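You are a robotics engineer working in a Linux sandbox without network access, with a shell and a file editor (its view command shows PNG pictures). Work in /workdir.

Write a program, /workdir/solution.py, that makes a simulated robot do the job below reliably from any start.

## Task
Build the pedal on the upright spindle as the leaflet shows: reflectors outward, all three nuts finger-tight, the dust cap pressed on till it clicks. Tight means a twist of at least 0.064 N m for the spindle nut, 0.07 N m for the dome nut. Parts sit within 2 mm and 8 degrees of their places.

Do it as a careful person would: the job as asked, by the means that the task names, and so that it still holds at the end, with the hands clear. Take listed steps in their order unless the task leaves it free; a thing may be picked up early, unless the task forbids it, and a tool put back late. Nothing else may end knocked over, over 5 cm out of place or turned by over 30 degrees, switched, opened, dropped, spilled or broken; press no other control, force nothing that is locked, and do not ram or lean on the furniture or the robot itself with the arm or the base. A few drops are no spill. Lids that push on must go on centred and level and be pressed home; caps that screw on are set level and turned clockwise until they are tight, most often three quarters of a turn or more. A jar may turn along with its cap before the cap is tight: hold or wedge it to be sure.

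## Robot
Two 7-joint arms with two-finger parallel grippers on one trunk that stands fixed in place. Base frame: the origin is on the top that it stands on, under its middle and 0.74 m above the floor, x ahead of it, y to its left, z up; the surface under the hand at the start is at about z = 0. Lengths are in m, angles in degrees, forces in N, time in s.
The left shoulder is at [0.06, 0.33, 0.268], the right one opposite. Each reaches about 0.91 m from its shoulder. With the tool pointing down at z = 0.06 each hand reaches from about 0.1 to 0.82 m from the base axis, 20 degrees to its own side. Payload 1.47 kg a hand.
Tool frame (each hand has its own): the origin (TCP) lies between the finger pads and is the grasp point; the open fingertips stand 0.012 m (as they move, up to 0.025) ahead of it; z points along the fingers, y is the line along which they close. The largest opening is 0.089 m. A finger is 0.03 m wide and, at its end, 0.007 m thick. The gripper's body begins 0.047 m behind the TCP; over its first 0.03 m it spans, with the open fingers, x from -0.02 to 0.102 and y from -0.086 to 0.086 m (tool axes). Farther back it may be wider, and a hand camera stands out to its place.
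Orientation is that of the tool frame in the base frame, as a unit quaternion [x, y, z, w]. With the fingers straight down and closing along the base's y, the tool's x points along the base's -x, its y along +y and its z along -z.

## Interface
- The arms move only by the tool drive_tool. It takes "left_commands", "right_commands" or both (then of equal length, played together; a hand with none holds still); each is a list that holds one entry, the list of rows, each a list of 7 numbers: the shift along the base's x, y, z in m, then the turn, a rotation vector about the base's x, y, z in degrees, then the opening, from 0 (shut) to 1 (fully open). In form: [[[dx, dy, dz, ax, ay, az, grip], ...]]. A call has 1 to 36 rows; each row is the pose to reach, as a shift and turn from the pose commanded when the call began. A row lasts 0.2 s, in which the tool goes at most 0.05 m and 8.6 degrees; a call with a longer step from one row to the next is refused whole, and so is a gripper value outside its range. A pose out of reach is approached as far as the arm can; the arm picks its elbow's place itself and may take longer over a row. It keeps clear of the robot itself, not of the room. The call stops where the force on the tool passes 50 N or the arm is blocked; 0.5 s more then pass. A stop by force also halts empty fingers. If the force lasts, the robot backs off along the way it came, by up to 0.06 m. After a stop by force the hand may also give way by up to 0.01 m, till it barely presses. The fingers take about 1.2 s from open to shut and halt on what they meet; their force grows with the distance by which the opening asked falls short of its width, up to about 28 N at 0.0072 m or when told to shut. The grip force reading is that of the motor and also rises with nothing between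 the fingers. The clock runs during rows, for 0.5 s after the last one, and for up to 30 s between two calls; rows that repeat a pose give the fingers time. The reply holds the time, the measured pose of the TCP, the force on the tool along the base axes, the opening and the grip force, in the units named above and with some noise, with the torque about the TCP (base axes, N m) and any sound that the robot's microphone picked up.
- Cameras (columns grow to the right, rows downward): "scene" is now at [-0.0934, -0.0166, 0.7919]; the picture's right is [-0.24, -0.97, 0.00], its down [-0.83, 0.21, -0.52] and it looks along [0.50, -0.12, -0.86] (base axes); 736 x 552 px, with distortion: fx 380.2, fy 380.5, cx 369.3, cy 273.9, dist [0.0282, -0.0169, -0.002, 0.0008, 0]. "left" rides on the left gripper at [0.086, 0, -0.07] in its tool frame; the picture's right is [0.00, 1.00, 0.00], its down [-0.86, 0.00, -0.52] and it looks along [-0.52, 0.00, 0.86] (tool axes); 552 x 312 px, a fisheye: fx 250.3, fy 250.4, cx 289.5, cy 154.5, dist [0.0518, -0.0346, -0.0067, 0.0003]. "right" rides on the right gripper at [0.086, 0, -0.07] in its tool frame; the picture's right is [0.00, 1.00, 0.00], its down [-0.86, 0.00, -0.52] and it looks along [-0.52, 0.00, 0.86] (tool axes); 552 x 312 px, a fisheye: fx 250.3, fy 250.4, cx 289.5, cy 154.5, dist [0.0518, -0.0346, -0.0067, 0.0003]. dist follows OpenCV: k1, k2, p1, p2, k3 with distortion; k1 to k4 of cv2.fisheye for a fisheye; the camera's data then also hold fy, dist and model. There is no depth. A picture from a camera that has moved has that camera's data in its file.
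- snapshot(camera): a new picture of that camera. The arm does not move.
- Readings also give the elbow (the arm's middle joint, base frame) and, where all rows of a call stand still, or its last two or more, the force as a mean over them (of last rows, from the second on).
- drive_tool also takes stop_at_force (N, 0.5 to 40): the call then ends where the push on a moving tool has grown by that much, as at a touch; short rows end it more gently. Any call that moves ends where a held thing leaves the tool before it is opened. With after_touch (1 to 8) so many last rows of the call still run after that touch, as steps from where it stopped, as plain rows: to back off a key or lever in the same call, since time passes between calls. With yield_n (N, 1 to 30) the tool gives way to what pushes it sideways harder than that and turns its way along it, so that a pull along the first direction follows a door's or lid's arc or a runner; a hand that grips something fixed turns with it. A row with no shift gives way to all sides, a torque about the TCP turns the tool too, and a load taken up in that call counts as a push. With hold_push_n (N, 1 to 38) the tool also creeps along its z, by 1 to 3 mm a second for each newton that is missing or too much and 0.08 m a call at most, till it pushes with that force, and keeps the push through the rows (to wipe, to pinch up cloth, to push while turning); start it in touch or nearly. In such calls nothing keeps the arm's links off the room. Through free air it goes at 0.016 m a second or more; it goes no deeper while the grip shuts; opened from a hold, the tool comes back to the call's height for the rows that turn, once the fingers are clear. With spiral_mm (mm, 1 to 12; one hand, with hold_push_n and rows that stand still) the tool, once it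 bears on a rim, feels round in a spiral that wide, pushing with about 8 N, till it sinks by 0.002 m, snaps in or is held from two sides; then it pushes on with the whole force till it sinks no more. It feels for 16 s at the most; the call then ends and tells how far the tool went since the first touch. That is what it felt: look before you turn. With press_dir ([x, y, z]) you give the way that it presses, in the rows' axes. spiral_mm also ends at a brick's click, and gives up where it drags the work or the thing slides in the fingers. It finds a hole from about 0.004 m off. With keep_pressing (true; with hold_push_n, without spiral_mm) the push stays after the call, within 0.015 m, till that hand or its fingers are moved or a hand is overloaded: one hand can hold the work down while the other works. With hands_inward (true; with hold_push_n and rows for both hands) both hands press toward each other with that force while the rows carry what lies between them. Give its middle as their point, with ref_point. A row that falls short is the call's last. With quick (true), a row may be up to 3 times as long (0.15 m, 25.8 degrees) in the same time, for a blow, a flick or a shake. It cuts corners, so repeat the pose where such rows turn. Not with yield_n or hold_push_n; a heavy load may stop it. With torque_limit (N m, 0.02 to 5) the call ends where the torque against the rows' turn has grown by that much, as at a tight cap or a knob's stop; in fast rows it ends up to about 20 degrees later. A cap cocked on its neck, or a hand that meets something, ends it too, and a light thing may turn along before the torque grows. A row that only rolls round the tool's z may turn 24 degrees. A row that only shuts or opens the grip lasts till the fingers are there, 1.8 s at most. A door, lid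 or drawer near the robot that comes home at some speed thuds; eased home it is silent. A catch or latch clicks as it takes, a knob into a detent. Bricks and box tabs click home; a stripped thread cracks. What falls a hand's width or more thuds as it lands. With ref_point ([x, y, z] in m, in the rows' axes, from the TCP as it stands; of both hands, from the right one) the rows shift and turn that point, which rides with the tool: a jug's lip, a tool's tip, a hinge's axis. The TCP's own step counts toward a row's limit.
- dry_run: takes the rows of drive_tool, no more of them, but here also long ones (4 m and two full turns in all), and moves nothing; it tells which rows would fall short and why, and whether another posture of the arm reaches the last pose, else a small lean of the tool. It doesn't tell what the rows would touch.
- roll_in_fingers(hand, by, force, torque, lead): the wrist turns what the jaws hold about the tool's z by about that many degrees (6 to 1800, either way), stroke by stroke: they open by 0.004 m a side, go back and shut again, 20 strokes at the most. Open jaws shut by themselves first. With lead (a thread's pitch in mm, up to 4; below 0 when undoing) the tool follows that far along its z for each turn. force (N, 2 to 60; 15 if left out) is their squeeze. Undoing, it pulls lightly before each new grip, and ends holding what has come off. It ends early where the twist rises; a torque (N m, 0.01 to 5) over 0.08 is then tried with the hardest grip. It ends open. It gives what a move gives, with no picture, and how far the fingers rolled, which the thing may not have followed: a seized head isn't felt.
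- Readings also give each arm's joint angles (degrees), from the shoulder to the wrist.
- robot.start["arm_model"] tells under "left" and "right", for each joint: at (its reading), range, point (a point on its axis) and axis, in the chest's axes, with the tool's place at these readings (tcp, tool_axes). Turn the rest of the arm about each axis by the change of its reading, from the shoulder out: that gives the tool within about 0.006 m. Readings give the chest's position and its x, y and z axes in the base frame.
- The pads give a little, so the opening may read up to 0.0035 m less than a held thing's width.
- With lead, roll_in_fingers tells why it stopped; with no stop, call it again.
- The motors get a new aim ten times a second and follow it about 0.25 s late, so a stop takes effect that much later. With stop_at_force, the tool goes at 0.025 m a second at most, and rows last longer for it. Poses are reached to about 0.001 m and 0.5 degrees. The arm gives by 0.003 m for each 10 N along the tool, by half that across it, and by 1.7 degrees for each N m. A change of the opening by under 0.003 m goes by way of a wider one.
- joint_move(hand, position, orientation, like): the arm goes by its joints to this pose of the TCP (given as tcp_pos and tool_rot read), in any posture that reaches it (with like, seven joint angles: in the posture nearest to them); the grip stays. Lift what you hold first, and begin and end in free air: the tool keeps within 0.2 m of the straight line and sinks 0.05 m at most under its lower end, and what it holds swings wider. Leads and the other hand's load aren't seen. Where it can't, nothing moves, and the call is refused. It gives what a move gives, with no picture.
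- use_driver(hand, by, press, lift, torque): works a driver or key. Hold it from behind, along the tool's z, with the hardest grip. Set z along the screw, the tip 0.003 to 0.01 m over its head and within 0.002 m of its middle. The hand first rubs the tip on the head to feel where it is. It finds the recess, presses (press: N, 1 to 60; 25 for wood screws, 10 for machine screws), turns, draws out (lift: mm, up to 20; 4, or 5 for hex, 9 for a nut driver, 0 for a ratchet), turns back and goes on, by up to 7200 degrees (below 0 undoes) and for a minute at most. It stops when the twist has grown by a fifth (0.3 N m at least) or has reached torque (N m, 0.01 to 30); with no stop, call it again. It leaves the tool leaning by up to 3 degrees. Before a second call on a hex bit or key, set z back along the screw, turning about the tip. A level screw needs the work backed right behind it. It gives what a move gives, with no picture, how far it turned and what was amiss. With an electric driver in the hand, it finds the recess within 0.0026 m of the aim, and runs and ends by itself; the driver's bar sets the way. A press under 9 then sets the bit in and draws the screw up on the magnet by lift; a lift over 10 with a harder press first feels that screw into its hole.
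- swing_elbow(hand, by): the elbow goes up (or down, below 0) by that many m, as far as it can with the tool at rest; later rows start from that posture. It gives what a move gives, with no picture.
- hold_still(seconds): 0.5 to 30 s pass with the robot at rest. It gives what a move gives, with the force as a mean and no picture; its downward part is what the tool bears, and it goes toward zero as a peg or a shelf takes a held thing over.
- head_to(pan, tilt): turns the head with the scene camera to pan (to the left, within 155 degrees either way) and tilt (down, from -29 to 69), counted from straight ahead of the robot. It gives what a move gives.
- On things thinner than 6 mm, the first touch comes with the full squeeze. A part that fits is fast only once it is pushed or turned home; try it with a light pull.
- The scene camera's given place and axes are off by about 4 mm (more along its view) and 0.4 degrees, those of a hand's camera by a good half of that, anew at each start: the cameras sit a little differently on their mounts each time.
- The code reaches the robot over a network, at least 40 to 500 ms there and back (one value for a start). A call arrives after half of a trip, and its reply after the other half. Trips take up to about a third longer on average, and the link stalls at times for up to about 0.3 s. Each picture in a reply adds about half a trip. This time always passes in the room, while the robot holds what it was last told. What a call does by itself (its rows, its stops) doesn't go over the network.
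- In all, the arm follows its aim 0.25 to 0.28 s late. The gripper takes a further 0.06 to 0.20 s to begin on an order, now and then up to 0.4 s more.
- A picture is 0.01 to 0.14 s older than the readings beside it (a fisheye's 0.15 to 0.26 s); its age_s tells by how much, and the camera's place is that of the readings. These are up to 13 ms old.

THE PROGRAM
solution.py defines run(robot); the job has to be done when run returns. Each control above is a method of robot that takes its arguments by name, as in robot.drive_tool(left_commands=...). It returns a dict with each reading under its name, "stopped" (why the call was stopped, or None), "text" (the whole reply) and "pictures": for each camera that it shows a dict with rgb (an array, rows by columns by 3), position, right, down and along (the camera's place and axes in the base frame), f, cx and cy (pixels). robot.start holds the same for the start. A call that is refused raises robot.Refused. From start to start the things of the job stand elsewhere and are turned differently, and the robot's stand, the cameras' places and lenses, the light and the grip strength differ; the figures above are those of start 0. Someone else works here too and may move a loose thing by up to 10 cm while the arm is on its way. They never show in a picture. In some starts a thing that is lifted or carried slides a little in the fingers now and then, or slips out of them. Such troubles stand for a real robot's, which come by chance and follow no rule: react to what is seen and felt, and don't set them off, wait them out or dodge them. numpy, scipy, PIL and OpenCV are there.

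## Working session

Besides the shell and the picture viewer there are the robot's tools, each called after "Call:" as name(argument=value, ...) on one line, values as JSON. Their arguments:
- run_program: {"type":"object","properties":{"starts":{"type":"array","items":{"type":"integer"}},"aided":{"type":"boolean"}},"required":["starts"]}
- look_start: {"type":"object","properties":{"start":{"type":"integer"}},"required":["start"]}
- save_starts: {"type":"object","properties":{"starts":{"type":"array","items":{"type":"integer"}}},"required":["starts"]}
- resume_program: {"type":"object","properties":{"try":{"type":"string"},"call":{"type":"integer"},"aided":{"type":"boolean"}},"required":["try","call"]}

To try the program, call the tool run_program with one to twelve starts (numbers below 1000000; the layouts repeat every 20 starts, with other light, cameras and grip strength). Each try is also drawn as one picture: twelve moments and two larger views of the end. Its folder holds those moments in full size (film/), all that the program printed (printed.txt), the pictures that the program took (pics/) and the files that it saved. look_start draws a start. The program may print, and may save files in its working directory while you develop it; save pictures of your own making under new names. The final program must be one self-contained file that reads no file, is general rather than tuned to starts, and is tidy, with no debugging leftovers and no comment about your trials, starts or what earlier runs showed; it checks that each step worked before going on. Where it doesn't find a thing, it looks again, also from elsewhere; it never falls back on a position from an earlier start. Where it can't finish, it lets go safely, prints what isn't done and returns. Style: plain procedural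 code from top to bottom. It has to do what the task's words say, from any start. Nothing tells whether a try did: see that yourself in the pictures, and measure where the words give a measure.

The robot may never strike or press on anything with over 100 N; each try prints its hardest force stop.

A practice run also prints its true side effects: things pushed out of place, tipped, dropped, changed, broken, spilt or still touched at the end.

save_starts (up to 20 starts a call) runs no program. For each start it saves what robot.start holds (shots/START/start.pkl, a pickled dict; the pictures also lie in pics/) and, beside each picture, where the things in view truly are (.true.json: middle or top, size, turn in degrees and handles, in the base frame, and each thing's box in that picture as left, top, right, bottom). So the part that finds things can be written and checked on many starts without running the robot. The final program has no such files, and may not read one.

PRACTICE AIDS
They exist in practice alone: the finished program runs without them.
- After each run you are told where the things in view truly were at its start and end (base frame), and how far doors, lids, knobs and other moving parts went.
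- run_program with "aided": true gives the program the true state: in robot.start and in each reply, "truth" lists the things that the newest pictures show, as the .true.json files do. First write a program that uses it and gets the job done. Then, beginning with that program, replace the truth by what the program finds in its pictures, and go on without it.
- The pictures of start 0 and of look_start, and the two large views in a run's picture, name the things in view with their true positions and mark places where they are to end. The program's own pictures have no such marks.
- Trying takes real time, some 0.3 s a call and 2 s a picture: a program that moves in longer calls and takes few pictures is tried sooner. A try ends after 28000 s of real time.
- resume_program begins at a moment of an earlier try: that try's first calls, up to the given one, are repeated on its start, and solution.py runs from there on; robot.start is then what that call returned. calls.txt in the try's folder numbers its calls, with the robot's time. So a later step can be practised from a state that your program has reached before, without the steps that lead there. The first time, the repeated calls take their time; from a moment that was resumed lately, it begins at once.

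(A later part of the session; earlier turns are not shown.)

Call:
run_program(starts=[104,105,106,107,108,109,110,111,112,113], aided=false)

```text
start 104: the program ran to its end; ended at 1649 s after 1099 calls; force stops 0; side effects: none; picture: runs/041_start104/film.png
truly, at the start (base frame, m): large bearing middle [0.286, 0.009, 0.025], turned -90.0 degrees; pedal barrel middle [0.421, -0.196, 0.042], turned -92.0 degrees; small bearing middle [0.286, -0.059, 0.025], turned -90.0 degrees; brass washer middle [0.346, 0.009, 0.023], turned -90.0 degrees; pedal end plate middle [0.228, -0.341, 0.019], turned -86.0 degrees; rubber tread middle [0.471, -0.417, 0.031], turned 33.0 degrees; amber reflector middle [0.283, -0.369, 0.041], turned 4.0 degrees; rubber tread middle [0.252, -0.18, 0.031], turned -49.0 degrees; amber reflector middle [0.279, -0.305, 0.041], turned 4.0 degrees; spindle nut middle [0.346, -0.059, 0.025], turned -90.0 degrees; dust cap middle [0.173, -0.103, 0.01], turned 151.0 degrees; dome nut middle [0.319, -0.123, 0.007], turned 27.0 degrees; dome nut middle [0.185, -0.175, 0.007], turned 55.0 degrees; spoke guard middle [0.451, 0.11, 0.077], turned -90.0 degrees; shiny twenty-eight-tooth sprocket middle [0.403, 0.11, 0.065], turned -90.0 degrees; peg board middle [0.259, -0.339, 0.012], turned -86.0 degrees
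truly, at the end (base frame, m): large bearing middle [0.348, -0.18, 0.039], turned -123.0 degrees; pedal barrel middle [0.348, -0.179, 0.078], turned -90.0 degrees; small bearing middle [0.348, -0.18, 0.118], turned -101.0 degrees; brass washer middle [0.348, -0.18, 0.122], turned -101.0 degrees; pedal end plate middle [0.347, -0.18, 0.109], turned -90.0 degrees; rubber tread middle [0.348, -0.208, 0.077], turned -89.0 degrees; amber reflector middle [0.347, -0.142, 0.076], turned 90.0 degrees; rubber tread middle [0.347, -0.151, 0.077], turned 90.0 degrees; amber reflector middle [0.348, -0.217, 0.076], turned 91.0 degrees; spindle nut middle [0.348, -0.18, 0.126], turned -105.0 degrees; dust cap middle [0.348, -0.179, 0.126], turned 120.0 degrees; dome nut middle [0.348, -0.208, 0.117], turned 163.0 degrees; dome nut middle [0.347, -0.15, 0.117], turned 168.0 degrees; leaflet middle [0.596, -0.171, 0.133], turned -92.0 degrees; peg board middle [0.358, -0.025, 0.019], turned -90.0 degrees; lockring middle [0.253, 0.4, 0.007], turned -90.0 degrees
1644 The pedal is built.
1649 END real 1294 cpu 46

start 105: the program ran to its end; ended at 1964 s after 1353 calls; force stops 0; side effects: none; picture: runs/041_start105/film.png
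truly, at the start (base frame, m): large bearing middle [0.186, 0.059, 0.025], turned -90.0 degrees; pedal barrel middle [0.344, -0.137, 0.042], turned 133.0 degrees; small bearing middle [0.186, -0.009, 0.025], turned -90.0 degrees; brass washer middle [0.246, 0.059, 0.023], turned -90.0 degrees; pedal end plate middle [0.226, -0.285, 0.019], turned -90.0 degrees; rubber tread middle [0.162, -0.409, 0.031], turned 107.0 degrees; amber reflector middle [0.28, -0.317, 0.041], turned 0.0 degrees; rubber tread middle [0.308, -0.29, 0.041], turned -1.0 degrees; amber reflector middle [0.28, -0.253, 0.041], turned 0.0 degrees; spindle nut middle [0.246, -0.009, 0.025], turned -90.0 degrees; dust cap middle [0.017, -0.208, 0.01], turned 56.0 degrees; dome nut middle [0.142, -0.083, 0.007], turned 137.0 degrees; dome nut middle [0.319, -0.381, 0.007], turned 25.0 degrees; spoke guard middle [0.351, 0.16, 0.077], turned -90.0 degrees; leaflet middle [0.528, -0.097, 0.133], turned -91.0 degrees; shiny twenty-eight-tooth sprocket middle [0.303, 0.16, 0.065], turned -90.0 degrees
truly, at the end (base frame, m): large bearing middle [0.248, -0.13, 0.039], turned -101.0 degrees; pedal barrel middle [0.248, -0.129, 0.078], turned 91.0 degrees; small bearing middle [0.248, -0.13, 0.118], turned -101.0 degrees; brass washer middle [0.248, -0.13, 0.122], turned -96.0 degrees; pedal end plate middle [0.248, -0.129, 0.109], turned 91.0 degrees; rubber tread middle [0.249, -0.158, 0.077], turned -89.0 degrees; amber reflector middle [0.249, -0.166, 0.076], turned 91.0 degrees; rubber tread middle [0.248, -0.1, 0.077], turned 92.0 degrees; amber reflector middle [0.247, -0.092, 0.076], turned 92.0 degrees; spindle nut middle [0.248, -0.13, 0.126], turned -105.0 degrees; dust cap middle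 [0.248, -0.129, 0.127], turned 39.0 degrees; dome nut middle [0.248, -0.1, 0.117], turned -134.0 degrees; dome nut middle [0.249, -0.158, 0.117], turned -136.0 degrees; peg board middle [0.258, 0.025, 0.019], turned -90.0 degrees; peg board middle [0.257, -0.285, 0.012], turned -90.0 degrees; leaflet middle [0.528, -0.097, 0.133], turned -91.0 degrees
688 Trying again: the tread slipped out of the fingers.
1161 Trying again: a finger met something beside the end plate.
1188 Trying again: a finger met something beside the end plate.
1528 Trying again: the dome nut is not where it was.
1960 The pedal is built.
1964 END real 1497 cpu 50

start 106: the program ran to its end; ended at 2115 s after 1184 calls; force stops 0; side effects: none; picture: runs/041_start106/film.png
truly, at the start (base frame, m): large bearing middle [0.232, 0.041, 0.025], turned -90.0 degrees; pedal barrel middle [0.111, -0.152, 0.042], turned 142.0 degrees; small bearing middle [0.232, -0.027, 0.025], turned -90.0 degrees; brass washer middle [0.292, 0.04, 0.023], turned -90.0 degrees; pedal end plate middle [0.292, -0.27, 0.019], turned -92.0 degrees; rubber tread middle [0.224, -0.315, 0.041], turned -1.0 degrees; amber reflector middle [0.345, -0.304, 0.041], turned -2.0 degrees; rubber tread middle [0.217, -0.072, 0.012], turned 74.0 degrees; amber reflector middle [0.347, -0.24, 0.041], turned -2.0 degrees; spindle nut middle [0.292, -0.028, 0.025], turned -90.0 degrees; dust cap middle [0.389, -0.127, 0.01], turned 59.0 degrees; dome nut middle [0.195, -0.19, 0.007], turned -66.0 degrees; dome nut middle [0.193, -0.242, 0.007], turned -45.0 degrees; leaflet middle [0.552, -0.184, 0.133], turned -87.0 degrees; peg board middle [0.324, -0.271, 0.012], turned -92.0 degrees; leaflet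 middle [0.397, -0.66, 0.133], turned -90.0 degrees
truly, at the end (base frame, m): large bearing middle [0.298, -0.13, 0.039], turned -133.0 degrees; pedal barrel middle [0.298, -0.13, 0.078], turned -89.0 degrees; small bearing middle [0.298, -0.13, 0.118], turned -129.0 degrees; pedal end plate middle [0.298, -0.13, 0.109], turned -90.0 degrees; rubber tread middle [0.298, -0.101, 0.077], turned 91.0 degrees; amber reflector middle [0.298, -0.093, 0.076], turned 91.0 degrees; rubber tread middle [0.298, -0.159, 0.077], turned -89.0 degrees; amber reflector middle [0.299, -0.168, 0.076], turned 92.0 degrees; dust cap middle [0.298, -0.13, 0.127], turned 10.0 degrees; dome nut middle [0.298, -0.101, 0.117], turned -17.0 degrees; dome nut middle [0.298, -0.159, 0.117], turned -134.0 degrees; peg board middle [0.303, 0.007, 0.019], turned -90.0 degrees; peg board middle [0.323, -0.271, 0.012], turned -93.0 degrees; leaflet middle [0.552, -0.184, 0.133], turned -87.0 degrees; lockring middle [0.203, 0.45, 0.007], turned -90.0 degrees; axle end cap middle [0.203, 0.37, 0.01], turned -90.0 degrees
2110 The pedal is built.
2115 END real 1522 cpu 49

start 107: the program ran to its end; ended at 1728 s after 1207 calls; force stops 0; side effects: none; picture: runs/041_start107/film.png
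truly, at the start (base frame, m): large bearing middle [0.237, 0.024, 0.025], turned -85.0 degrees; pedal barrel middle [0.113, -0.132, 0.042], turned 2.0 degrees; small bearing middle [0.243, -0.044, 0.025], turned -85.0 degrees; brass washer middle [0.297, 0.028, 0.023], turned -85.0 degrees; pedal end plate middle [0.226, -0.303, 0.019], turned -83.0 degrees; rubber tread middle [0.204, -0.421, 0.012], turned -157.0 degrees; amber reflector middle [0.283, -0.329, 0.041], turned 7.0 degrees; rubber tread middle [0.404, -0.28, 0.031], turned -59.0 degrees; amber reflector middle [0.276, -0.265, 0.041], turned 7.0 degrees; spindle nut middle [0.302, -0.039, 0.025], turned -85.0 degrees; dust cap middle [0.403, -0.197, 0.01], turned -25.0 degrees; dome nut middle [0.223, -0.175, 0.007], turned 36.0 degrees; dome nut middle [0.472, -0.385, 0.007], turned 134.0 degrees; leaflet middle [0.568, -0.117, 0.133], turned -93.0 degrees; spoke guard middle [0.401, 0.16, 0.077], turned -90.0 degrees; shiny twenty-eight-tooth sprocket middle [0.353, 0.16, 0.065], turned -90.0 degrees
truly, at the end (base frame, m): large bearing middle [0.298, -0.13, 0.039], turned -129.0 degrees; pedal barrel middle [0.298, -0.13, 0.078], turned -90.0 degrees; small bearing middle [0.298, -0.13, 0.118], turned -101.0 degrees; brass washer middle [0.298, -0.13, 0.122], turned -110.0 degrees; pedal end plate middle [0.298, -0.13, 0.109], turned 90.0 degrees; rubber tread middle [0.298, -0.101, 0.077], turned 89.0 degrees; amber reflector middle [0.298, -0.092, 0.076], turned 89.0 degrees; rubber tread middle [0.299, -0.159, 0.077], turned -89.0 degrees; amber reflector middle [0.299, -0.167, 0.076], turned 91.0 degrees; spindle nut middle [0.298, -0.13, 0.126], turned -105.0 degrees; dust cap middle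 [0.298, -0.13, 0.126], turned -57.0 degrees; dome nut middle [0.298, -0.159, 0.117], turned -139.0 degrees; dome nut middle [0.298, -0.101, 0.117], turned 42.0 degrees; peg board middle [0.312, -0.005, 0.019], turned -85.0 degrees; leaflet middle [0.568, -0.117, 0.133], turned -93.0 degrees; peg board middle [0.258, -0.3, 0.012], turned -83.0 degrees
1723 The pedal is built.
1728 END real 1371 cpu 50

start 108: the program ran to its end; ended at 1676 s after 1129 calls; force stops 0; side effects: none; picture: runs/041_start108/film.png
truly, at the start (base frame, m): large bearing middle [0.312, 0.047, 0.025], turned -91.0 degrees; pedal barrel middle [0.473, -0.026, 0.052], turned 59.0 degrees; small bearing middle [0.311, -0.021, 0.025], turned -91.0 degrees; brass washer middle [0.372, 0.045, 0.023], turned -91.0 degrees; pedal end plate middle [0.317, -0.257, 0.019], turned -108.0 degrees; rubber tread middle [0.426, -0.136, 0.031], turned 162.0 degrees; amber reflector middle [0.359, -0.304, 0.041], turned -18.0 degrees; rubber tread middle [0.488, -0.291, 0.012], turned -8.0 degrees; amber reflector middle [0.379, -0.243, 0.041], turned -18.0 degrees; spindle nut middle [0.371, -0.023, 0.025], turned -91.0 degrees; dust cap middle [0.241, -0.128, 0.01], turned 140.0 degrees; dome nut middle [0.186, -0.092, 0.007], turned 100.0 degrees; dome nut middle [0.487, -0.201, 0.007], turned 167.0 degrees; spoke guard middle [0.451, 0.16, 0.077], turned -90.0 degrees; shiny twenty-eight-tooth sprocket middle [0.403, 0.16, 0.065], turned -90.0 degrees; shiny sixteen-tooth sprocket middle [0.354, 0.16, 0.041], turned -90.0 degrees
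truly, at the end (base frame, m): large bearing middle [0.348, -0.13, 0.039], turned -107.0 degrees; pedal barrel middle [0.348, -0.129, 0.078], turned 90.0 degrees; small bearing middle [0.348, -0.13, 0.118], turned -124.0 degrees; brass washer middle [0.348, -0.13, 0.122], turned -179.0 degrees; pedal end plate middle [0.348, -0.13, 0.109], turned -90.0 degrees; rubber tread middle [0.349, -0.101, 0.077], turned 88.0 degrees; amber reflector middle [0.348, -0.167, 0.076], turned 91.0 degrees; rubber tread middle [0.348, -0.159, 0.077], turned -88.0 degrees; amber reflector middle [0.349, -0.092, 0.076], turned 88.0 degrees; spindle nut middle [0.348, -0.13, 0.126], turned -101.0 degrees; dust cap middle [0.348, -0.129, 0.126], turned 171.0 degrees; dome nut middle [0.348, -0.158, 0.117], turned 163.0 degrees; dome nut middle [0.348, -0.1, 0.117], turned 162.0 degrees; peg board middle [0.345, -0.267, 0.012], turned -108.0 degrees; peg board middle [0.383, 0.011, 0.019], turned -91.0 degrees; lockring middle [0.253, 0.45, 0.007], turned -90.0 degrees
1672 The pedal is built.
1676 END real 1342 cpu 46

start 109: the program ran to its end; ended at 1954 s after 1113 calls; force stops 0; side effects: none; picture: runs/041_start109/film.png
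truly, at the start (base frame, m): large bearing middle [0.194, -0.222, 0.025], turned -86.0 degrees; pedal barrel middle [0.147, -0.467, 0.042], turned -56.0 degrees; small bearing middle [0.198, -0.29, 0.025], turned -86.0 degrees; brass washer middle [0.254, -0.218, 0.023], turned -86.0 degrees; pedal end plate middle [0.326, -0.535, 0.019], turned -90.0 degrees; rubber tread middle [0.272, -0.634, 0.031], turned 12.0 degrees; amber reflector middle [0.38, -0.567, 0.041], turned 0.0 degrees; rubber tread middle [0.158, -0.588, 0.031], turned 168.0 degrees; amber reflector middle [0.38, -0.503, 0.041], turned 0.0 degrees; spindle nut middle [0.258, -0.286, 0.025], turned -86.0 degrees; dust cap middle [0.283, -0.375, 0.01], turned -54.0 degrees; dome nut middle [0.428, -0.556, 0.017], turned 59.0 degrees; dome nut middle [0.281, -0.581, 0.017], turned -146.0 degrees; shiny twenty-eight-tooth sprocket middle [0.403, -0.09, 0.065], turned -90.0 degrees; spoke guard middle [0.451, -0.09, 0.077], turned -90.0 degrees; shiny twenty-tooth sprocket middle [0.306, -0.09, 0.049], turned -90.0 degrees
truly, at the end (base frame, m): large bearing middle [0.348, -0.38, 0.039], turned -123.0 degrees; pedal barrel middle [0.348, -0.379, 0.078], turned -90.0 degrees; small bearing middle [0.348, -0.38, 0.118], turned -102.0 degrees; brass washer middle [0.348, -0.38, 0.122], turned -144.0 degrees; pedal end plate middle [0.348, -0.379, 0.109], turned -90.0 degrees; rubber tread middle [0.348, -0.408, 0.077], turned -93.0 degrees; amber reflector middle [0.348, -0.341, 0.076], turned -90.0 degrees; rubber tread middle [0.348, -0.35, 0.077], turned 90.0 degrees; amber reflector middle [0.348, -0.417, 0.076], turned 86.0 degrees; spindle nut middle [0.348, -0.38, 0.126], turned -105.0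 degrees; dust cap middle [0.348, -0.379, 0.126], turned 6.0 degrees; dome nut middle [0.348, -0.35, 0.117], turned 167.0 degrees; dome nut middle [0.348, -0.408, 0.117], turned -15.0 degrees; leaflet middle [0.596, -0.424, 0.133], turned -94.0 degrees; peg board middle [0.268, -0.251, 0.019], turned -86.0 degrees; peg board middle [0.357, -0.534, 0.012], turned -90.0 degrees
254 Trying again: a finger met something beside the barrel.
1949 The pedal is built.
1954 END real 1370 cpu 42

start 110: the program ran to its end; ended at 2546 s after 1693 calls; force stops 0; side effects: none; picture: runs/041_start110/film.png
truly, at the start (base frame, m): large bearing middle [0.095, 0.058, 0.025], turned -80.0 degrees; pedal barrel middle [0.339, 0.019, 0.042], turned 35.0 degrees; small bearing middle [0.108, -0.009, 0.025], turned -80.0 degrees; brass washer middle [0.154, 0.069, 0.023], turned -80.0 degrees; pedal end plate middle [0.221, -0.277, 0.019], turned -91.0 degrees; rubber tread middle [0.386, -0.08, 0.031], turned -107.0 degrees; amber reflector middle [0.274, -0.31, 0.041], turned -1.0 degrees; rubber tread middle [0.073, -0.189, 0.031], turned 9.0 degrees; amber reflector middle [0.275, -0.246, 0.041], turned -1.0 degrees; spindle nut middle [0.167, 0.002, 0.025], turned -80.0 degrees; dust cap middle [0.333, -0.09, 0.01], turned -53.0 degrees; dome nut middle [0.147, -0.099, 0.007], turned 155.0 degrees; dome nut middle [0.392, -0.128, 0.007], turned -121.0 degrees; spoke guard middle [0.351, 0.21, 0.077], turned -90.0 degrees; leaflet middle [0.53, -0.056, 0.133], turned -92.0 degrees; shiny twenty-eight-tooth sprocket middle [0.303, 0.21, 0.065], turned -90.0 degrees
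truly, at the end (base frame, m): large bearing middle [0.248, -0.08, 0.039], turned -135.0 degrees; pedal barrel middle [0.248, -0.08, 0.078], turned 90.0 degrees; small bearing middle [0.248, -0.08, 0.118], turned 146.0 degrees; brass washer middle [0.248, -0.08, 0.122], turned -116.0 degrees; pedal end plate middle [0.248, -0.08, 0.109], turned -90.0 degrees; rubber tread middle [0.248, -0.051, 0.077], turned 89.0 degrees; amber reflector middle [0.248, -0.118, 0.076], turned 90.0 degrees; rubber tread middle [0.248, -0.109, 0.077], turned -90.0 degrees; amber reflector middle [0.248, -0.042, 0.076], turned 89.0 degrees; spindle nut middle [0.248, -0.08, 0.126], turned -105.0 degrees; dust cap middle [0.248, -0.08, 0.126], turned 33.0 degrees; dome nut middle [0.248, -0.109, 0.117], turned 45.0 degrees; dome nut middle [0.248, -0.051, 0.117], turned -133.0 degrees; peg board middle [0.172, 0.038, 0.019], turned -80.0 degrees; sprocket spacer middle [0.221, 0.332, 0.027], turned -90.0 degrees; sprocket spacer middle [0.285, 0.332, 0.027], turned -90.0 degrees
1203 Trying again: the hand fell short.
1611 Trying again: the dome nut slipped out of the fingers.
1972 Trying again: the dome nut slipped out of the fingers.
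2541 The pedal is built.
2546 END real 1960 cpu 71

start 111: the program ran to its end; ended at 2576 s after 1426 calls; force stops 0; side effects: none; picture: runs/041_start111/film.png
truly, at the start (base frame, m): large bearing middle [0.286, 0.059, 0.025], turned -90.0 degrees; pedal barrel middle [0.439, -0.172, 0.042], turned 54.0 degrees; small bearing middle [0.286, -0.009, 0.025], turned -90.0 degrees; brass washer middle [0.346, 0.059, 0.023], turned -90.0 degrees; pedal end plate middle [0.218, -0.316, 0.019], turned -75.0 degrees; rubber tread middle [0.265, -0.148, 0.012], turned -75.0 degrees; amber reflector middle [0.279, -0.333, 0.041], turned 15.0 degrees; rubber tread middle [0.408, -0.083, 0.031], turned -169.0 degrees; amber reflector middle [0.262, -0.271, 0.041], turned 15.0 degrees; spindle nut middle [0.346, -0.009, 0.025], turned -90.0 degrees; dust cap middle [0.537, 0.106, 0.01], turned -155.0 degrees; dome nut middle [0.284, -0.077, 0.007], turned 39.0 degrees; shiny twenty-eight-tooth sprocket middle [0.403, 0.16, 0.065], turned -90.0 degrees; peg board middle [0.249, -0.308, 0.012], turned -75.0 degrees; spoke guard middle [0.451, 0.16, 0.077], turned -90.0 degrees; shiny twenty-tooth sprocket middle [0.306, 0.16, 0.049], turned -90.0 degrees
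truly, at the end (base frame, m): large bearing middle [0.348, -0.13, 0.039], turned -120.0 degrees; pedal barrel middle [0.348, -0.13, 0.078], turned 90.0 degrees; small bearing middle [0.348, -0.13, 0.118], turned -100.0 degrees; pedal end plate middle [0.348, -0.131, 0.109], turned -90.0 degrees; rubber tread middle [0.348, -0.102, 0.077], turned 90.0 degrees; amber reflector middle [0.347, -0.094, 0.076], turned 90.0 degrees; rubber tread middle [0.348, -0.16, 0.077], turned -91.0 degrees; amber reflector middle [0.349, -0.169, 0.076], turned 89.0 degrees; dust cap middle [0.348, -0.13, 0.126], turned -155.0 degrees; dome nut middle [0.348, -0.101, 0.117], turned -77.0 degrees; dome nut middle [0.348, -0.159, 0.117], turned -15.0 degrees; peg board middle [0.358, 0.025, 0.019], turned -90.0 degrees; lockring middle [0.253, 0.45, 0.007], turned -90.0 degrees; axle end cap middle [0.253, 0.37, 0.01], turned -90.0 degrees; leaflet middle [0.633, -0.167, 0.133], turned -89.0 degrees; peg board middle [0.247, -0.309, 0.012], turned -75.0 degrees
2570 The pedal is built.
2576 END real 1834 cpu 53

start 112: the program ran to its end; ended at 1824 s after 1224 calls; force stops 0; side effects: none; picture: runs/041_start112/film.png
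truly, at the start (base frame, m): large bearing middle [0.286, 0.009, 0.025], turned -90.0 degrees; pedal barrel middle [0.158, -0.063, 0.042], turned 132.0 degrees; small bearing middle [0.286, -0.059, 0.025], turned -90.0 degrees; brass washer middle [0.346, 0.009, 0.023], turned -90.0 degrees; pedal end plate middle [0.342, -0.34, 0.019], turned -90.0 degrees; rubber tread middle [0.177, -0.261, 0.031], turned 90.0 degrees; amber reflector middle [0.396, -0.372, 0.041], turned 0.0 degrees; rubber tread middle [0.287, -0.448, 0.031], turned -154.0 degrees; amber reflector middle [0.396, -0.308, 0.041], turned 0.0 degrees; spindle nut middle [0.346, -0.059, 0.025], turned -90.0 degrees; dust cap middle [0.195, -0.14, 0.01], turned 86.0 degrees; dome nut middle [0.194, -0.207, 0.007], turned 44.0 degrees; dome nut middle [0.25, -0.19, 0.007], turned -24.0 degrees; spoke guard middle [0.451, 0.11, 0.077], turned -90.0 degrees; shiny twenty-eight-tooth sprocket middle [0.403, 0.11, 0.065], turned -90.0 degrees; shiny sixteen-tooth sprocket middle [0.354, 0.11, 0.041], turned -90.0 degrees
truly, at the end (base frame, m): large bearing middle [0.348, -0.18, 0.039], turned -122.0 degrees; pedal barrel middle [0.349, -0.18, 0.078], turned 90.0 degrees; small bearing middle [0.348, -0.18, 0.118], turned -101.0 degrees; brass washer middle [0.348, -0.18, 0.122], turned -101.0 degrees; pedal end plate middle [0.348, -0.18, 0.109], turned -90.0 degrees; rubber tread middle [0.348, -0.209, 0.077], turned -89.0 degrees; amber reflector middle [0.348, -0.143, 0.076], turned -90.0 degrees; rubber tread middle [0.348, -0.151, 0.077], turned 90.0 degrees; amber reflector middle [0.349, -0.217, 0.076], turned -89.0 degrees; spindle nut middle [0.348, -0.18, 0.126], turned -164.0 degrees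; dust cap middle [0.349, -0.18, 0.126], turned 71.0 degrees; dome nut middle [0.349, -0.151, 0.117], turned -135.0 degrees; dome nut middle [0.348, -0.209, 0.117], turned 42.0 degrees; leaflet middle [0.59, -0.215, 0.133], turned -89.0 degrees; peg board middle [0.358, -0.025, 0.019], turned -90.0 degrees; peg board middle [0.372, -0.341, 0.012], turned -91.0 degrees
1820 The pedal is built.
1824 END real 1519 cpu 44

start 113: the program ran to its end; ended at 1742 s after 1191 calls; force stops 0; side effects: none; picture: runs/041_start113/film.png
truly, at the start (base frame, m): large bearing middle [0.195, 0.05, 0.025], turned -91.0 degrees; pedal barrel middle [0.031, -0.155, 0.042], turned -51.0 degrees; small bearing middle [0.194, -0.018, 0.025], turned -91.0 degrees; brass washer middle [0.255, 0.048, 0.023], turned -91.0 degrees; pedal end plate middle [0.224, -0.3, 0.019], turned -93.0 degrees; rubber tread middle [0.406, -0.377, 0.031], turned 30.0 degrees; amber reflector middle [0.277, -0.335, 0.041], turned -3.0 degrees; rubber tread middle [0.363, -0.179, 0.031], turned 64.0 degrees; amber reflector middle [0.28, -0.271, 0.041], turned -3.0 degrees; spindle nut middle [0.254, -0.02, 0.025], turned -91.0 degrees; dust cap middle [0.309, -0.165, 0.01], turned -128.0 degrees; dome nut middle [0.324, -0.096, 0.007], turned 60.0 degrees; dome nut middle [0.324, -0.256, 0.017], turned 119.0 degrees; leaflet middle [0.505, -0.108, 0.133], turned -91.0 degrees; spoke guard middle [0.351, 0.16, 0.077], turned -90.0 degrees; leaflet middle [0.347, -0.66, 0.133], turned -90.0 degrees
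truly, at the end (base frame, m): large bearing middle [0.248, -0.13, 0.039], turned -136.0 degrees; pedal barrel middle [0.248, -0.13, 0.078], turned -91.0 degrees; small bearing middle [0.248, -0.13, 0.118], turned -124.0 degrees; brass washer middle [0.248, -0.13, 0.122], turned -111.0 degrees; pedal end plate middle [0.248, -0.13, 0.109], turned 90.0 degrees; rubber tread middle [0.248, -0.159, 0.077], turned -91.0 degrees; amber reflector middle [0.249, -0.093, 0.076], turned 89.0 degrees; rubber tread middle [0.249, -0.101, 0.077], turned 89.0 degrees; amber reflector middle [0.248, -0.167, 0.076], turned 88.0 degrees; spindle nut middle [0.248, -0.13, 0.126], turned -104.0 degrees; dust cap middle [0.248, -0.13, 0.126], turned 164.0 degrees; dome nut middle [0.248, -0.159, 0.117], turned -75.0 degrees; dome nut middle [0.248, -0.101, 0.117], turned -36.0 degrees; peg board middle [0.266, 0.014, 0.019], turned -91.0 degrees; leaflet middle [0.505, -0.108, 0.133], turned -91.0 degrees; peg board middle [0.253, -0.302, 0.012], turned -93.0 degrees
791 Trying again: a finger met something beside the tread.
1737 The pedal is built.
1742 END real 1333 cpu 42
```

```bash
cd /workdir; for s in 104 105 106 107 108 109 110 111 112 113; do echo == $s; grep -h "roll_in" runs/041_start$s/log.txt | cut -c1-330; done; grep -ho "'sound[^}]*}" runs/041_start*/log.txt | cut -c1-60 | sort | uniq -c | sort -rn | head -20
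```

```text
== 104
 521.0     > roll_in_fingers {'by': 1800, 'lead': 1.25, 'force': 15, 'torque': 0.12}  {'fingers rolled': 1180.0, 'strokes': 7} z 151.9 side [1.4 0.3] F [-0.2, -0.4, -0.2] T [-0.02, 0.03, -0.01] gap 21.1 
 596.8     > roll_in_fingers {'by': 1800, 'lead': 1.25, 'force': 15, 'torque': 0.12} the twist at the wrist rose to the torque asked for {'fingers rolled': 979.0, 'strokes': 8} z 147.6 side [-0.3  0.1] F [0.5, 0.2, -0.2] T [0.01, -0.02, 0.01] gap 20.1 
== 105
 485.7     > roll_in_fingers {'by': 1800, 'lead': 1.25, 'force': 15, 'torque': 0.12}  {'fingers rolled': 1160.0, 'strokes': 7} z 152.3 side [ 0.7 -0.3] F [0.7, 0.0, -0.1] T [0.0, -0.03, 0.0] gap 21.3 
 564.3     > roll_in_fingers {'by': 1800, 'lead': 1.25, 'force': 15, 'torque': 0.12}  {'fingers rolled': 1035.0, 'strokes': 8} z 148.8 side [-0.2 -0.1] F [0.2, 0.6, -0.4] T [0.03, -0.01, 0.02] gap 20.3 
 575.5     > roll_in_fingers {'by': 1800, 'lead': 1.25, 'force': 15, 'torque': 0.12} the twist at the wrist rose to the torque asked for {'fingers rolled': 2.0, 'strokes': 2} z 148.6 side [0.  0.1] F [0.6, 0.2, -0.1] T [0.01, 0.03, 0.01] gap 21.1 
== 106
 614.9     > roll_in_fingers {'by': 1800, 'lead': 1.25, 'force': 15, 'torque': 0.12}  {'fingers rolled': 1170.0, 'strokes': 7} z 152.4 side [ 0.5 -0.7] F [-0.8, 0.1, -0.4] T [0.03, 0.0, 0.0] gap 21.2 
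 684.7     > roll_in_fingers {'by': 1800, 'lead': 1.25, 'force': 15, 'torque': 0.12}  {'fingers rolled': 1080.0, 'strokes': 7} z 147.5 side [0.4 0.3] F [0.2, 0.4, -0.5] T [-0.03, 0.0, -0.02] gap 20.2 
 707.1     > roll_in_fingers {'by': 1800, 'lead': 1.25, 'force': 15, 'torque': 0.12} the twist at the wrist rose to the torque asked for {'fingers rolled': 63.0, 'strokes': 3} z 147.3 side [-0.4 -0.3] F [0.1, -0.5, -0.2] T [-0.01, 0.03, -0.01] gap 20.9 
== 107
 474.8     > roll_in_fingers {'by': 1800, 'lead': 1.25, 'force': 15, 'torque': 0.12}  {'fingers rolled': 1170.0, 'strokes': 7} z 153.0 side [0.4 0.7] F [-0.1, -0.4, -0.2] T [0.0, 0.01, -0.02] gap 21.3 
 533.9     > roll_in_fingers {'by': 1800, 'lead': 1.25, 'force': 15, 'torque': 0.12}  {'fingers rolled': 900.0, 'strokes': 6} z 149.2 side [-0.5  0. ] F [-0.2, 0.4, -0.4] T [-0.02, 0.0, 0.0] gap 21.3 
 556.6     > roll_in_fingers {'by': 1800, 'lead': 1.25, 'force': 15, 'torque': 0.12} the twist at the wrist rose to the torque asked for {'fingers rolled': 86.0, 'strokes': 3} z 149.6 side [-0.3  0.2] F [0.0, 0.1, 0.9] T [0.04, -0.01, 0.01] gap 21.3 
== 108
 492.8     > roll_in_fingers {'by': 1800, 'lead': 1.25, 'force': 15, 'torque': 0.12}  {'fingers rolled': 1070.0, 'strokes': 7} z 150.7 side [0.3 0.2] F [0.3, 1.0, 0.6] T [-0.02, 0.0, -0.03] gap 20.3 
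 569.0     > roll_in_fingers {'by': 1800, 'lead': 1.25, 'force': 15, 'torque': 0.12} the twist at the wrist rose to the torque asked for {'fingers rolled': 1071.0, 'strokes': 8} z 147.0 side [-0.4 -0.1] F [0.2, 0.5, -0.8] T [0.05, 0.02, 0.04] gap 21.1 
== 109
 704.1     > roll_in_fingers {'by': 1800, 'lead': 1.25, 'force': 15, 'torque': 0.12}  {'fingers rolled': 1210.0, 'strokes': 7} z 150.4 side [-0.3  0.5] F [0.7, 0.0, -0.3] T [0.0, 0.01, -0.01] gap 20.3 
 779.2     > roll_in_fingers {'by': 1800, 'lead': 1.25, 'force': 15, 'torque': 0.12} the twist at the wrist rose to the torque asked for {'fingers rolled': 938.0, 'strokes': 8} z 147.6 side [ 0.6 -0.3] F [-0.9, 0.0, 0.3] T [0.02, -0.03, -0.03] gap 21.2 
== 110
 566.0     > roll_in_fingers {'by': 1800, 'lead': 1.25, 'force': 15, 'torque': 0.12}  {'fingers rolled': 1100.0, 'strokes': 7} z 151.8 side [-0.8 -0.3] F [0.0, -0.7, 0.7] T [-0.02, 0.0, -0.04] gap 21.5 
 625.4     > roll_in_fingers {'by': 1800, 'lead': 1.25, 'force': 15, 'torque': 0.12}  {'fingers rolled': 900.0, 'strokes': 6} z 148.1 side [ 0.  -0.2] F [0.6, 0.0, 0.0] T [0.03, -0.01, -0.01] gap 20.4 
 648.8     > roll_in_fingers {'by': 1800, 'lead': 1.25, 'force': 15, 'torque': 0.12} the twist at the wrist rose to the torque asked for {'fingers rolled': 134.0, 'strokes': 3} z 147.5 side [0.1 0. ] F [-0.6, -0.7, -0.4] T [-0.03, -0.01, -0.01] gap 21.0 
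== 111
 792.0     > roll_in_fingers {'by': 1800, 'lead': 1.25, 'force': 15, 'torque': 0.12}  {'fingers rolled': 1170.0, 'strokes': 7} z 151.8 side [ 0.4 -0.2] F [-0.4, -0.7, -0.2] T [0.02, 0.02, 0.02] gap 21.0 
 867.9     > roll_in_fingers {'by': 1800, 'lead': 1.25, 'force': 15, 'torque': 0.12} the twist at the wrist rose to the torque asked for {'fingers rolled': 979.0, 'strokes': 8} z 148.3 side [ 0.1 -0.2] F [-0.5, 0.0, -0.7] T [0.03, 0.04, 0.0] gap 20.3 
== 112
 501.2     > roll_in_fingers {'by': 1800, 'lead': 1.25, 'force': 15, 'torque': 0.12}  {'fingers rolled': 1180.0, 'strokes': 7} z 152.1 side [0.3 0.5] F [-0.2, 0.7, -0.1] T [0.05, -0.05, -0.04] gap 21.3 
 561.0     > roll_in_fingers {'by': 1800, 'lead': 1.25, 'force': 15, 'torque': 0.12}  {'fingers rolled': 900.0, 'strokes': 6} z 148.6 side [-0.4  0. ] F [-0.7, 0.5, 0.5] T [-0.01, -0.02, 0.01] gap 21.3 
 584.6     > roll_in_fingers {'by': 1800, 'lead': 1.25, 'force': 15, 'torque': 0.12} the twist at the wrist rose to the torque asked for {'fingers rolled': 133.0, 'strokes': 3} z 147.8 side [-0.5  0.3] F [-0.7, 0.5, 0.0] T [0.01, -0.01, 0.05] gap 20.5 
== 113
 584.6     > roll_in_fingers {'by': 1800, 'lead': 1.25, 'force': 15, 'torque': 0.12}  {'fingers rolled': 1160.0, 'strokes': 7} z 151.7 side [ 0.4 -0.4] F [0.8, -0.3, -0.3] T [-0.01, -0.03, 0.0] gap 21.2 
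 660.5     > roll_in_fingers {'by': 1800, 'lead': 1.25, 'force': 15, 'torque': 0.12} the twist at the wrist rose to the torque asked for {'fingers rolled': 980.0, 'strokes': 8} z 147.8 side [0.2 0. ] F [-0.4, 0.2, -0.1] T [0.01, 0.01, 0.0] gap 20.5 
```

```bash
cd /workdir && awk '/fit_dome_nut/{f=1} f' runs/041_start113/log.txt | grep -v "held view" | cut -c1-250 | head -80
```

```text
1112.5  fit_dome_nut
1124.6    close dome nut views 141 n 3  [ 320.6 -255.9   16.5] yaw -0  tilt 0 match 1.33 
1124.6    grip yaw 90 lean 0 point [-8.   0.  21.4] roll 97 clear [6, 6]
1135.1      shut gap 11.1 z 39.0  27.9
1138.0    picked gap 11.1 lean [-0. -0.] foot [ 321.  -256.4   30.8] 
1154.8     >  {'stop_at_force': 2.5} row 12 force   z 146.6 side [1.2 0.3] F [0.1, -0.2, 0.1] T [-0.03, 0.0, -0.02] gap 11.1 foot [249.8 -95.7 117.8] 
1154.8    hangs lower by 0.4
1158.3      >  {'stop_at_force': 2.5} row 9 force b  z 144.4 side [-1.1  0.5] F [-0.7, 0.1, -1.0] T [0.01, -0.01, -0.03] gap 11.1 foot [247.  -99.6 115.2] 
1158.3    in [ 0.1  0.4 -2.2] foot [247.  -99.6 115.2] 
1161.9     >  {'torque_limit': 0.12, 'hold_push_n': 2}   z 143.0 side [14.3  0.8] F [-0.2, -5.2, 4.3] T [-0.08, 0.07, 0.03] gap 11.1 
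1171.3     >  {'torque_limit': 0.12, 'hold_push_n': 2}   z 141.0 side [13.7  0.8] F [1.1, -5.0, 3.4] T [-0.19, -0.04, 0.02] gap 11.1 
1180.8     >  {'torque_limit': 0.12, 'hold_push_n': 2}   z 141.5 side [13.9  0.1] F [-0.1, -1.2, 1.4] T [-0.08, -0.01, 0.0] gap 10.8 
1225.6     stroke 8 F [0.0, -1.4, -0.1] T [-0.02, 0.01, -0.01] gap 10.7  | barrel 
1297.1     stroke 16 F [0.1, -2.7, 0.2] T [-0.06, -0.03, -0.01] gap 10.7  | barrel 
1323.4     >  {'torque_limit': 0.12} row 6 (right hand): the torque grew by the amount asked; the commanded pose is now the mea  z 138.1 side [4.6 3.5] F [-0.6, 0.3, 0.9] T [-0.04, 0.04, -0.03] gap 11.2 
1323.4     stroke 19 F [-0.6, 0.3, 0.9] T [-0.04, 0.04, -0.03] gap 11.2  | barrel 
1330.4     >  {'torque_limit': 0.12} row 12 (right hand): the torque grew by the amount asked; the commanded pose is now the me  z 137.4 side [5.3 4.5] F [0.4, 0.0, 0.2] T [-0.05, 0.04, -0.01] gap 11.1 
1330.4     stroke 20 F [0.4, 0.0, 0.2] T [-0.05, 0.04, -0.01] gap 11.1  | barrel 
1339.7   push_down
1349.2      >  {'hold_push_n': 3}   z 147.5 side [-0.3  0.1] F [0.4, 1.3, 2.1] T [0.0, -0.02, -0.03] gap 0.0 
1351.6    pushed -0.5
1351.6   seat view 148 dome nut THERE pedal 86.0 [-0.9  1.1] match 0.00 tone 1.59 raised -0.5 turned 0.0 off [0. 0.] 
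1351.6  fit_dome_nut
1377.5    close dome nut views 150 n 6  [323.9 -95.7   6.5] yaw -2  tilt 0 match 1.02 
1377.5    grip None
1377.5    grip yaw -137 lean -15 point [ 7.   0.  18.6] roll -34 clear [6, 6]
1391.0      >  {'stop_at_force': 2} row 6 force b  z 28.4 side [0.3 0.2] F [-0.4, 0.2, 0.7] T [-0.01, 0.02, -0.01] gap 20.7 
1393.2      shut gap 11.4 z 29.5  27.6
1396.0    picked gap 11.4 lean [ 0. -0.] foot [323.8 -96.6  19.6] 
1396.0   put_down 0.0
1405.6      >  {'stop_at_force': 2.5} row 8 force b  z 29.3 side [0.3 0.1] F [-0.1, -0.2, 0.0] T [0.0, -0.01, -0.04] gap 10.8 foot [ 132.8 -121.6    1. ] 
1419.4    close dome nut views 159 n 3  [ 131.6 -121.4    6.5] yaw 14  tilt 0 match 1.00 
1419.4    grip yaw -256 lean -0 point [ 8.   0.  21.4] roll 124 clear [6, 6]
1430.2      shut gap 11.0 z 26.7  27.5
1433.0    picked gap 11.0 lean [ 0. -0.] foot [ 131.6 -122.2   19.8] 
1441.9     > swing_elbow {'by': 0.3}   z 179.4 side [0.1 0.2] F [0.2, 1.0, -0.1] T [0.0, -0.01, 0.0] gap 11.0 foot [ 245.8 -157.   152.7] 
1449.6     >  {'stop_at_force': 2.5} row 11 force   z 144.9 side [ 0.2 -0.5] F [-0.5, -0.4, -0.7] T [-0.01, 0.0, -0.02] gap 11.0 foot [ 247.2 -154.6  118.3] 
1449.6    hangs lower by 0.6
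1452.5      >  {'stop_at_force': 2.5} row 6 force b  z 144.8 side [0.5 0. ] F [-0.4, 0.2, 0.2] T [0.01, -0.01, -0.05] gap 11.0 foot [ 245.4 -157.4  117.6] 
1456.0      >  {'stop_at_force': 2.5} row 9 force b  z 144.5 side [-0.7  0.3] F [-0.6, 0.1, 0.2] T [0.0, 0.0, -0.01] gap 11.0 foot [ 244.7 -157.1  117.3] 
1460.2    in [ 0.2 -0.6 -2.7] foot [ 244.8 -158.2  115. ] 
1463.9     >  {'torque_limit': 0.12, 'hold_push_n': 2}   z 141.7 side [-14.3   1.6] F [-0.2, -1.3, 0.9] T [-0.04, -0.02, -0.01] gap 11.0 
1472.8     >  {'torque_limit': 0.12, 'hold_push_n': 2}   z 140.6 side [-13.5  -0.6] F [-0.5, -0.1, 1.0] T [-0.02, 0.01, 0.0] gap 10.6 
1481.7     >  {'torque_limit': 0.12, 'hold_push_n': 2}   z 141.7 side [-14.1   0. ] F [0.9, 0.0, -0.2] T [0.06, -0.07, 0.03] gap 10.6 
1490.3     stroke 24 F [1.3, 0.2, 0.6] T [0.03, -0.01, 0.03] gap 10.6  | barrel 
1562.3     stroke 32 F [-0.3, -0.1, -0.1] T [0.03, 0.0, 0.01] gap 11.2  | barrel 
1622.2     >  {'torque_limit': 0.12} row 3 (right hand): the torque grew by the amount asked; the commanded pose is now the mea  z 138.2 side [-1.  -1.9] F [0.7, -0.4, -0.5] T [-0.04, 0.0, -0.01] gap 11.2 
1622.2     stroke 39 F [0.7, -0.4, -0.5] T [-0.04, 0.0, -0.01] gap 11.2  | barrel 
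1626.8     >  {'torque_limit': 0.12} row 7 (right hand): the torque grew by the amount asked; the commanded pose is now the mea  z 138.0 side [-2.7 -1.9] F [0.8, 0.1, 0.8] T [0.04, -0.06, 0.0] gap 11.0 
1626.8     stroke 40 F [0.8, 0.1, 0.8] T [0.04, -0.06, 0.0] gap 11.0  | barrel 
1636.6   push_down
1645.8      >  {'hold_push_n': 3}   z 147.5 side [0.6 0.3] F [0.0, -1.3, 2.7] T [-0.04, -0.01, 0.0] gap 0.2 
1648.2    pushed -0.8
1648.2   seat view 166 dome nut THERE pedal 80.6 [ 0.4 -0.3] match 0.00 tone 1.59 raised -0.8 turned 0.0 off [0. 0.] 
1648.2  fit_dust_cap
1648.2   square_pedal
1648.2    turn_by 9.402821819244934
1671.7     seat view 168 end plate THERE pedal 88.6 [ 0.2 -0.7] match 0.75 tone 1.41 raised -1.4 turned 0.4 off [ 0.2 -0.2] 
1685.8    close dust cap views 170 n 3  [ 308.7 -165.3    9.7] yaw -8  tilt 0 match 0.97 
1685.8    grip yaw -203 lean -15 point [ 0.   0.  18.4] roll 46 clear [5, 6]
1696.7      shut gap 24.7 z 30.7  28.0
1699.6    picked gap 24.7 lean [-0. -0.] foot [ 308.9 -166.2   26.2] 
1704.4     > swing_elbow {'by': 0.3}   z 183.2 side [0.3 0.1] F [0.3, 0.3, -0.6] T [0.0, -0.01, -0.02] gap 24.7 foot [ 247.5 -130.6  152.6] 
1712.6    slid foot [ 247.6 -129.5  120.1] 
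1717.0      >  {'stop_at_force': 4} row 14 force   z 147.7 side [0.6 0.2] F [-0.8, 0.4, 0.6] T [0.01, 0.01, 0.0] gap 24.7 foot [ 248.3 -129.3  117.2] 
1717.0    in [ 0.7  0.5 -2.3] foot [ 248.3 -129.3  117.2] 
1719.6   mend_dust_cap
1719.6    push_down 14
1725.9       >  {'stop_at_force': 4} row 9 force b  z 160.9 side [-0.9  0.2] F [-1.0, -0.4, 0.2] T [0.0, 0.0, -0.01] gap 0.1 
1728.6       >  {'hold_push_n': 14}  {'heard': 'snap'} z 159.6 side [0.9 0.9] F [-1.9, -2.6, 13.7] T [-0.11, 0.02, -0.02] gap 0.1 
1730.8     pushed -0.1
1737.2   seat view 177 dust cap THERE pedal 89.0 [-0.1  0.3] match 0.77 tone 1.77 raised -0.5 turned -6.6 off [-0.5 -0.2] 
1737.2  square_pedal
1737.2  PRINT The pedal is built.
1741.5  PRINT END real 1333 cpu 42
```

View /workdir/runs/041_start113/film.png

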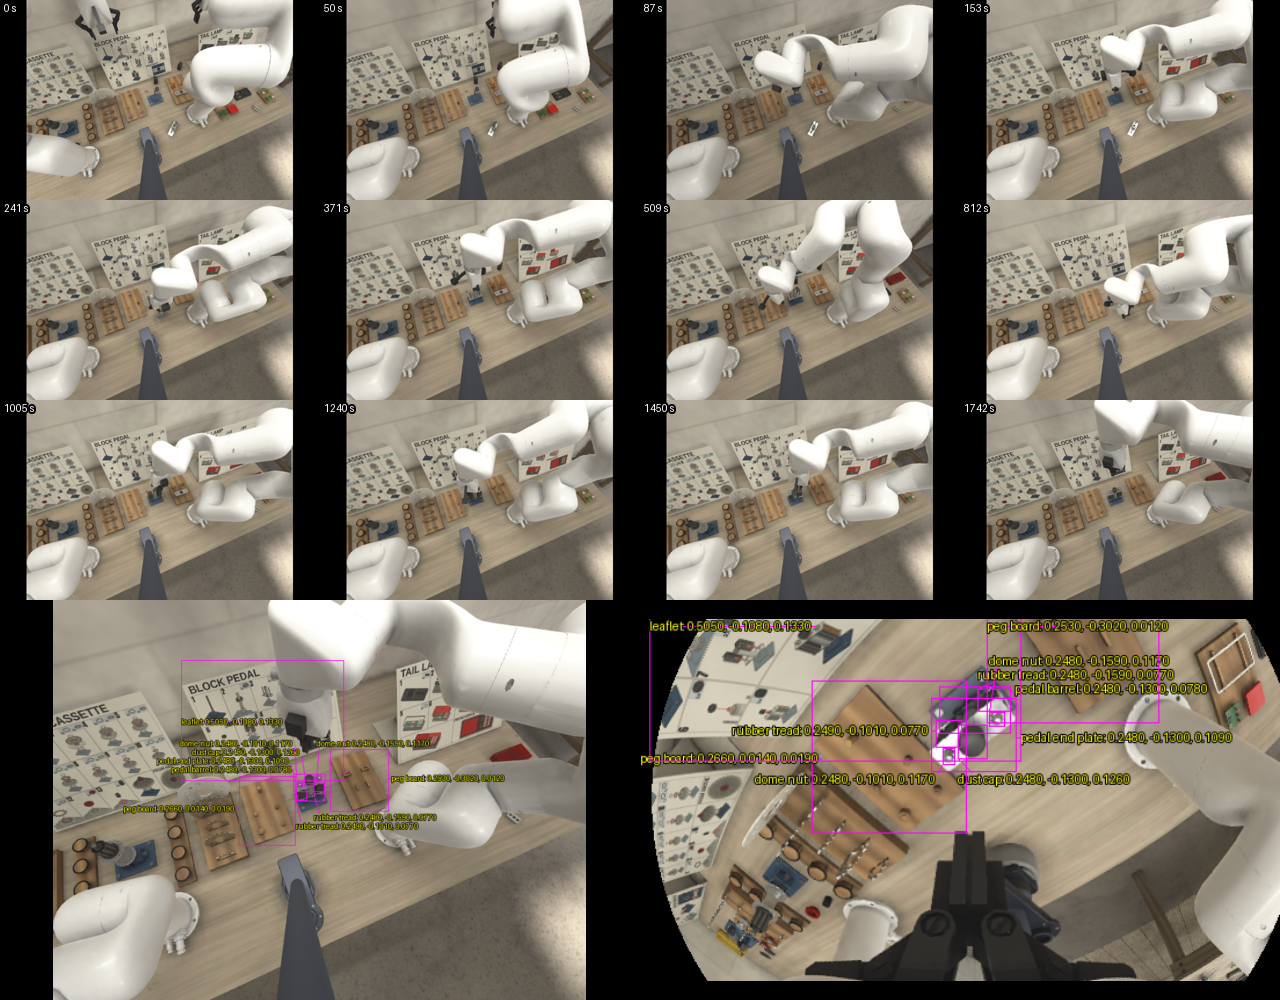

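```bash
cd /workdir && ls runs/041_start113 | head -20; ls runs | tr '\n' ' ' | cut -c1-1800; echo; cat dev/sum.py
```

```text
calls.txt
film
film.png
log.txt
maps021.pkl
pics
printed.txt
solution.py
view000.pkl
view001.pkl
view002.pkl
view003.pkl
view004.pkl
view005.pkl
view006.pkl
view007.pkl
view008.pkl
view009.pkl
view010.pkl
view011.pkl
002_start0 003_start0 004_start0 005_start0 006_start0 007_start0 008_start0 009_start0 010_start0 011_start0 012_start0 013_start0 014_start0 014_start9 015_start0 015_start1 015_start10 015_start11 015_start2 015_start3 015_start4 015_start5 015_start6 015_start7 015_start8 015_start9 016_start12 016_start13 016_start14 016_start15 016_start16 016_start17 016_start18 016_start19 017_start0 017_start4 018_start0 018_start1 018_start4 018_start9 019_start0 019_start1 020_start0 020_start1 020_start4 021_start0 021_start1 021_start4 021_start6 022_start2 022_start3 022_start7 022_start9 023_start15 023_start16 023_start2 023_start8 024_start2 025_start10 025_start15 025_start2 025_start8 026_start0 026_start2 026_start4 026_start8 027_start0 027_start2 027_start4 027_start8 028_start0 028_start2 028_start4 028_start8 029_start20 029_start24 029_start28 029_start8 030_start12 030_start19 030_start3 030_start9 031_start3 031_start5 031_start7 031_start9 032_start7 032_start9 033_start12 033_start3 033_start6 033_start9 034_start12 035_start10 035_start11 035_start13 035_start8 036_start10 036_start14 036_start15 036_start4 037_start11 037_start12 037_start13 037_start14 037_start17 037_start18 037_start19 037_start8 038_start13 039_start1 039_start10 039_start13 039_start15 039_start2 039_start3 039_start4 039_start5 039_start6 039_start7 039_start8 039_start9 040_start0 040_start11 040_start12 040_start14 040_start2 040_start4 040_start6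 040_start7 040_start8 040_start9 041_start104 041_start105 041_start106 041_start107 041_start108 041_start109 041_start110 041_start111 041_start112 041_start113 

import sys,re
for r in sys.argv[1:]:
    print('==',r); n=0; line=''
    for l in open(f'/workdir/runs/{r}/log.txt'):
        w=l.split()
        if len(w)<2: continue
        if w[1].startswith('fit_'):
            if line: print(line)
            line='%s %s:'%(w[0].split('.')[0],w[1][4:]); n=0
        elif w[1]=='>' and 'stop_at_force' in l: n+=1
        elif w[1]=='picked': n=0
        elif w[1]=='in': line+=' in%d'%n; n=0
        elif w[1]=='slid': line+=' sl%d'%n; n=0
        elif w[1]=='seat':
            m=re.search(r'view \d+ (.*) (THERE|ABSENT) pedal (\S+).*match (\S+) tone (\S+) raised (\S+) turned (\S+)',l)
            line+=' [%s%s p%s m%s t%s r%s%s]'%(m[1][:3],'' if m[2]=='THERE' else ' ABSENT',m[3].split('.')[0],m[4],m[5][:3],m[6],' y'+m[7] if m[1]=='tread' else '')
        elif w[1] in('TROUBLE',): line+=' !'+' '.join(w[2:])[:50]+'@'+w[0].split('.')[0]
        elif w[1]=='close' and ('NOT' in l or ' L' in l): line+=' close:'+('NOT' if 'NOT' in l else 'L')
        elif w[1].startswith('mend_') or w[1] in('search','put_down','push_down','turn_by','shake_barrel','take_stock','drag','INJECT','square_pedal'): line+=' '+w[1]
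        elif 'torque grew' in l: line+=' T'
        elif 'heard' in l: line+=' '+re.search(r"'heard': '([^']*)'",l)[1]
        elif w[1]=='held':
            m=re.search(r'd \[([^\]]*)\] rot \[([^\]]*)\]',l); d=[float(x) for x in m[1].split()]; q=[float(x) for x in m[2].split()]
            if max(map(abs,d))>1.5 or max(map(abs,q))>2: line+=' SLIDE%s%s'%(d,q)
    print(line)
```

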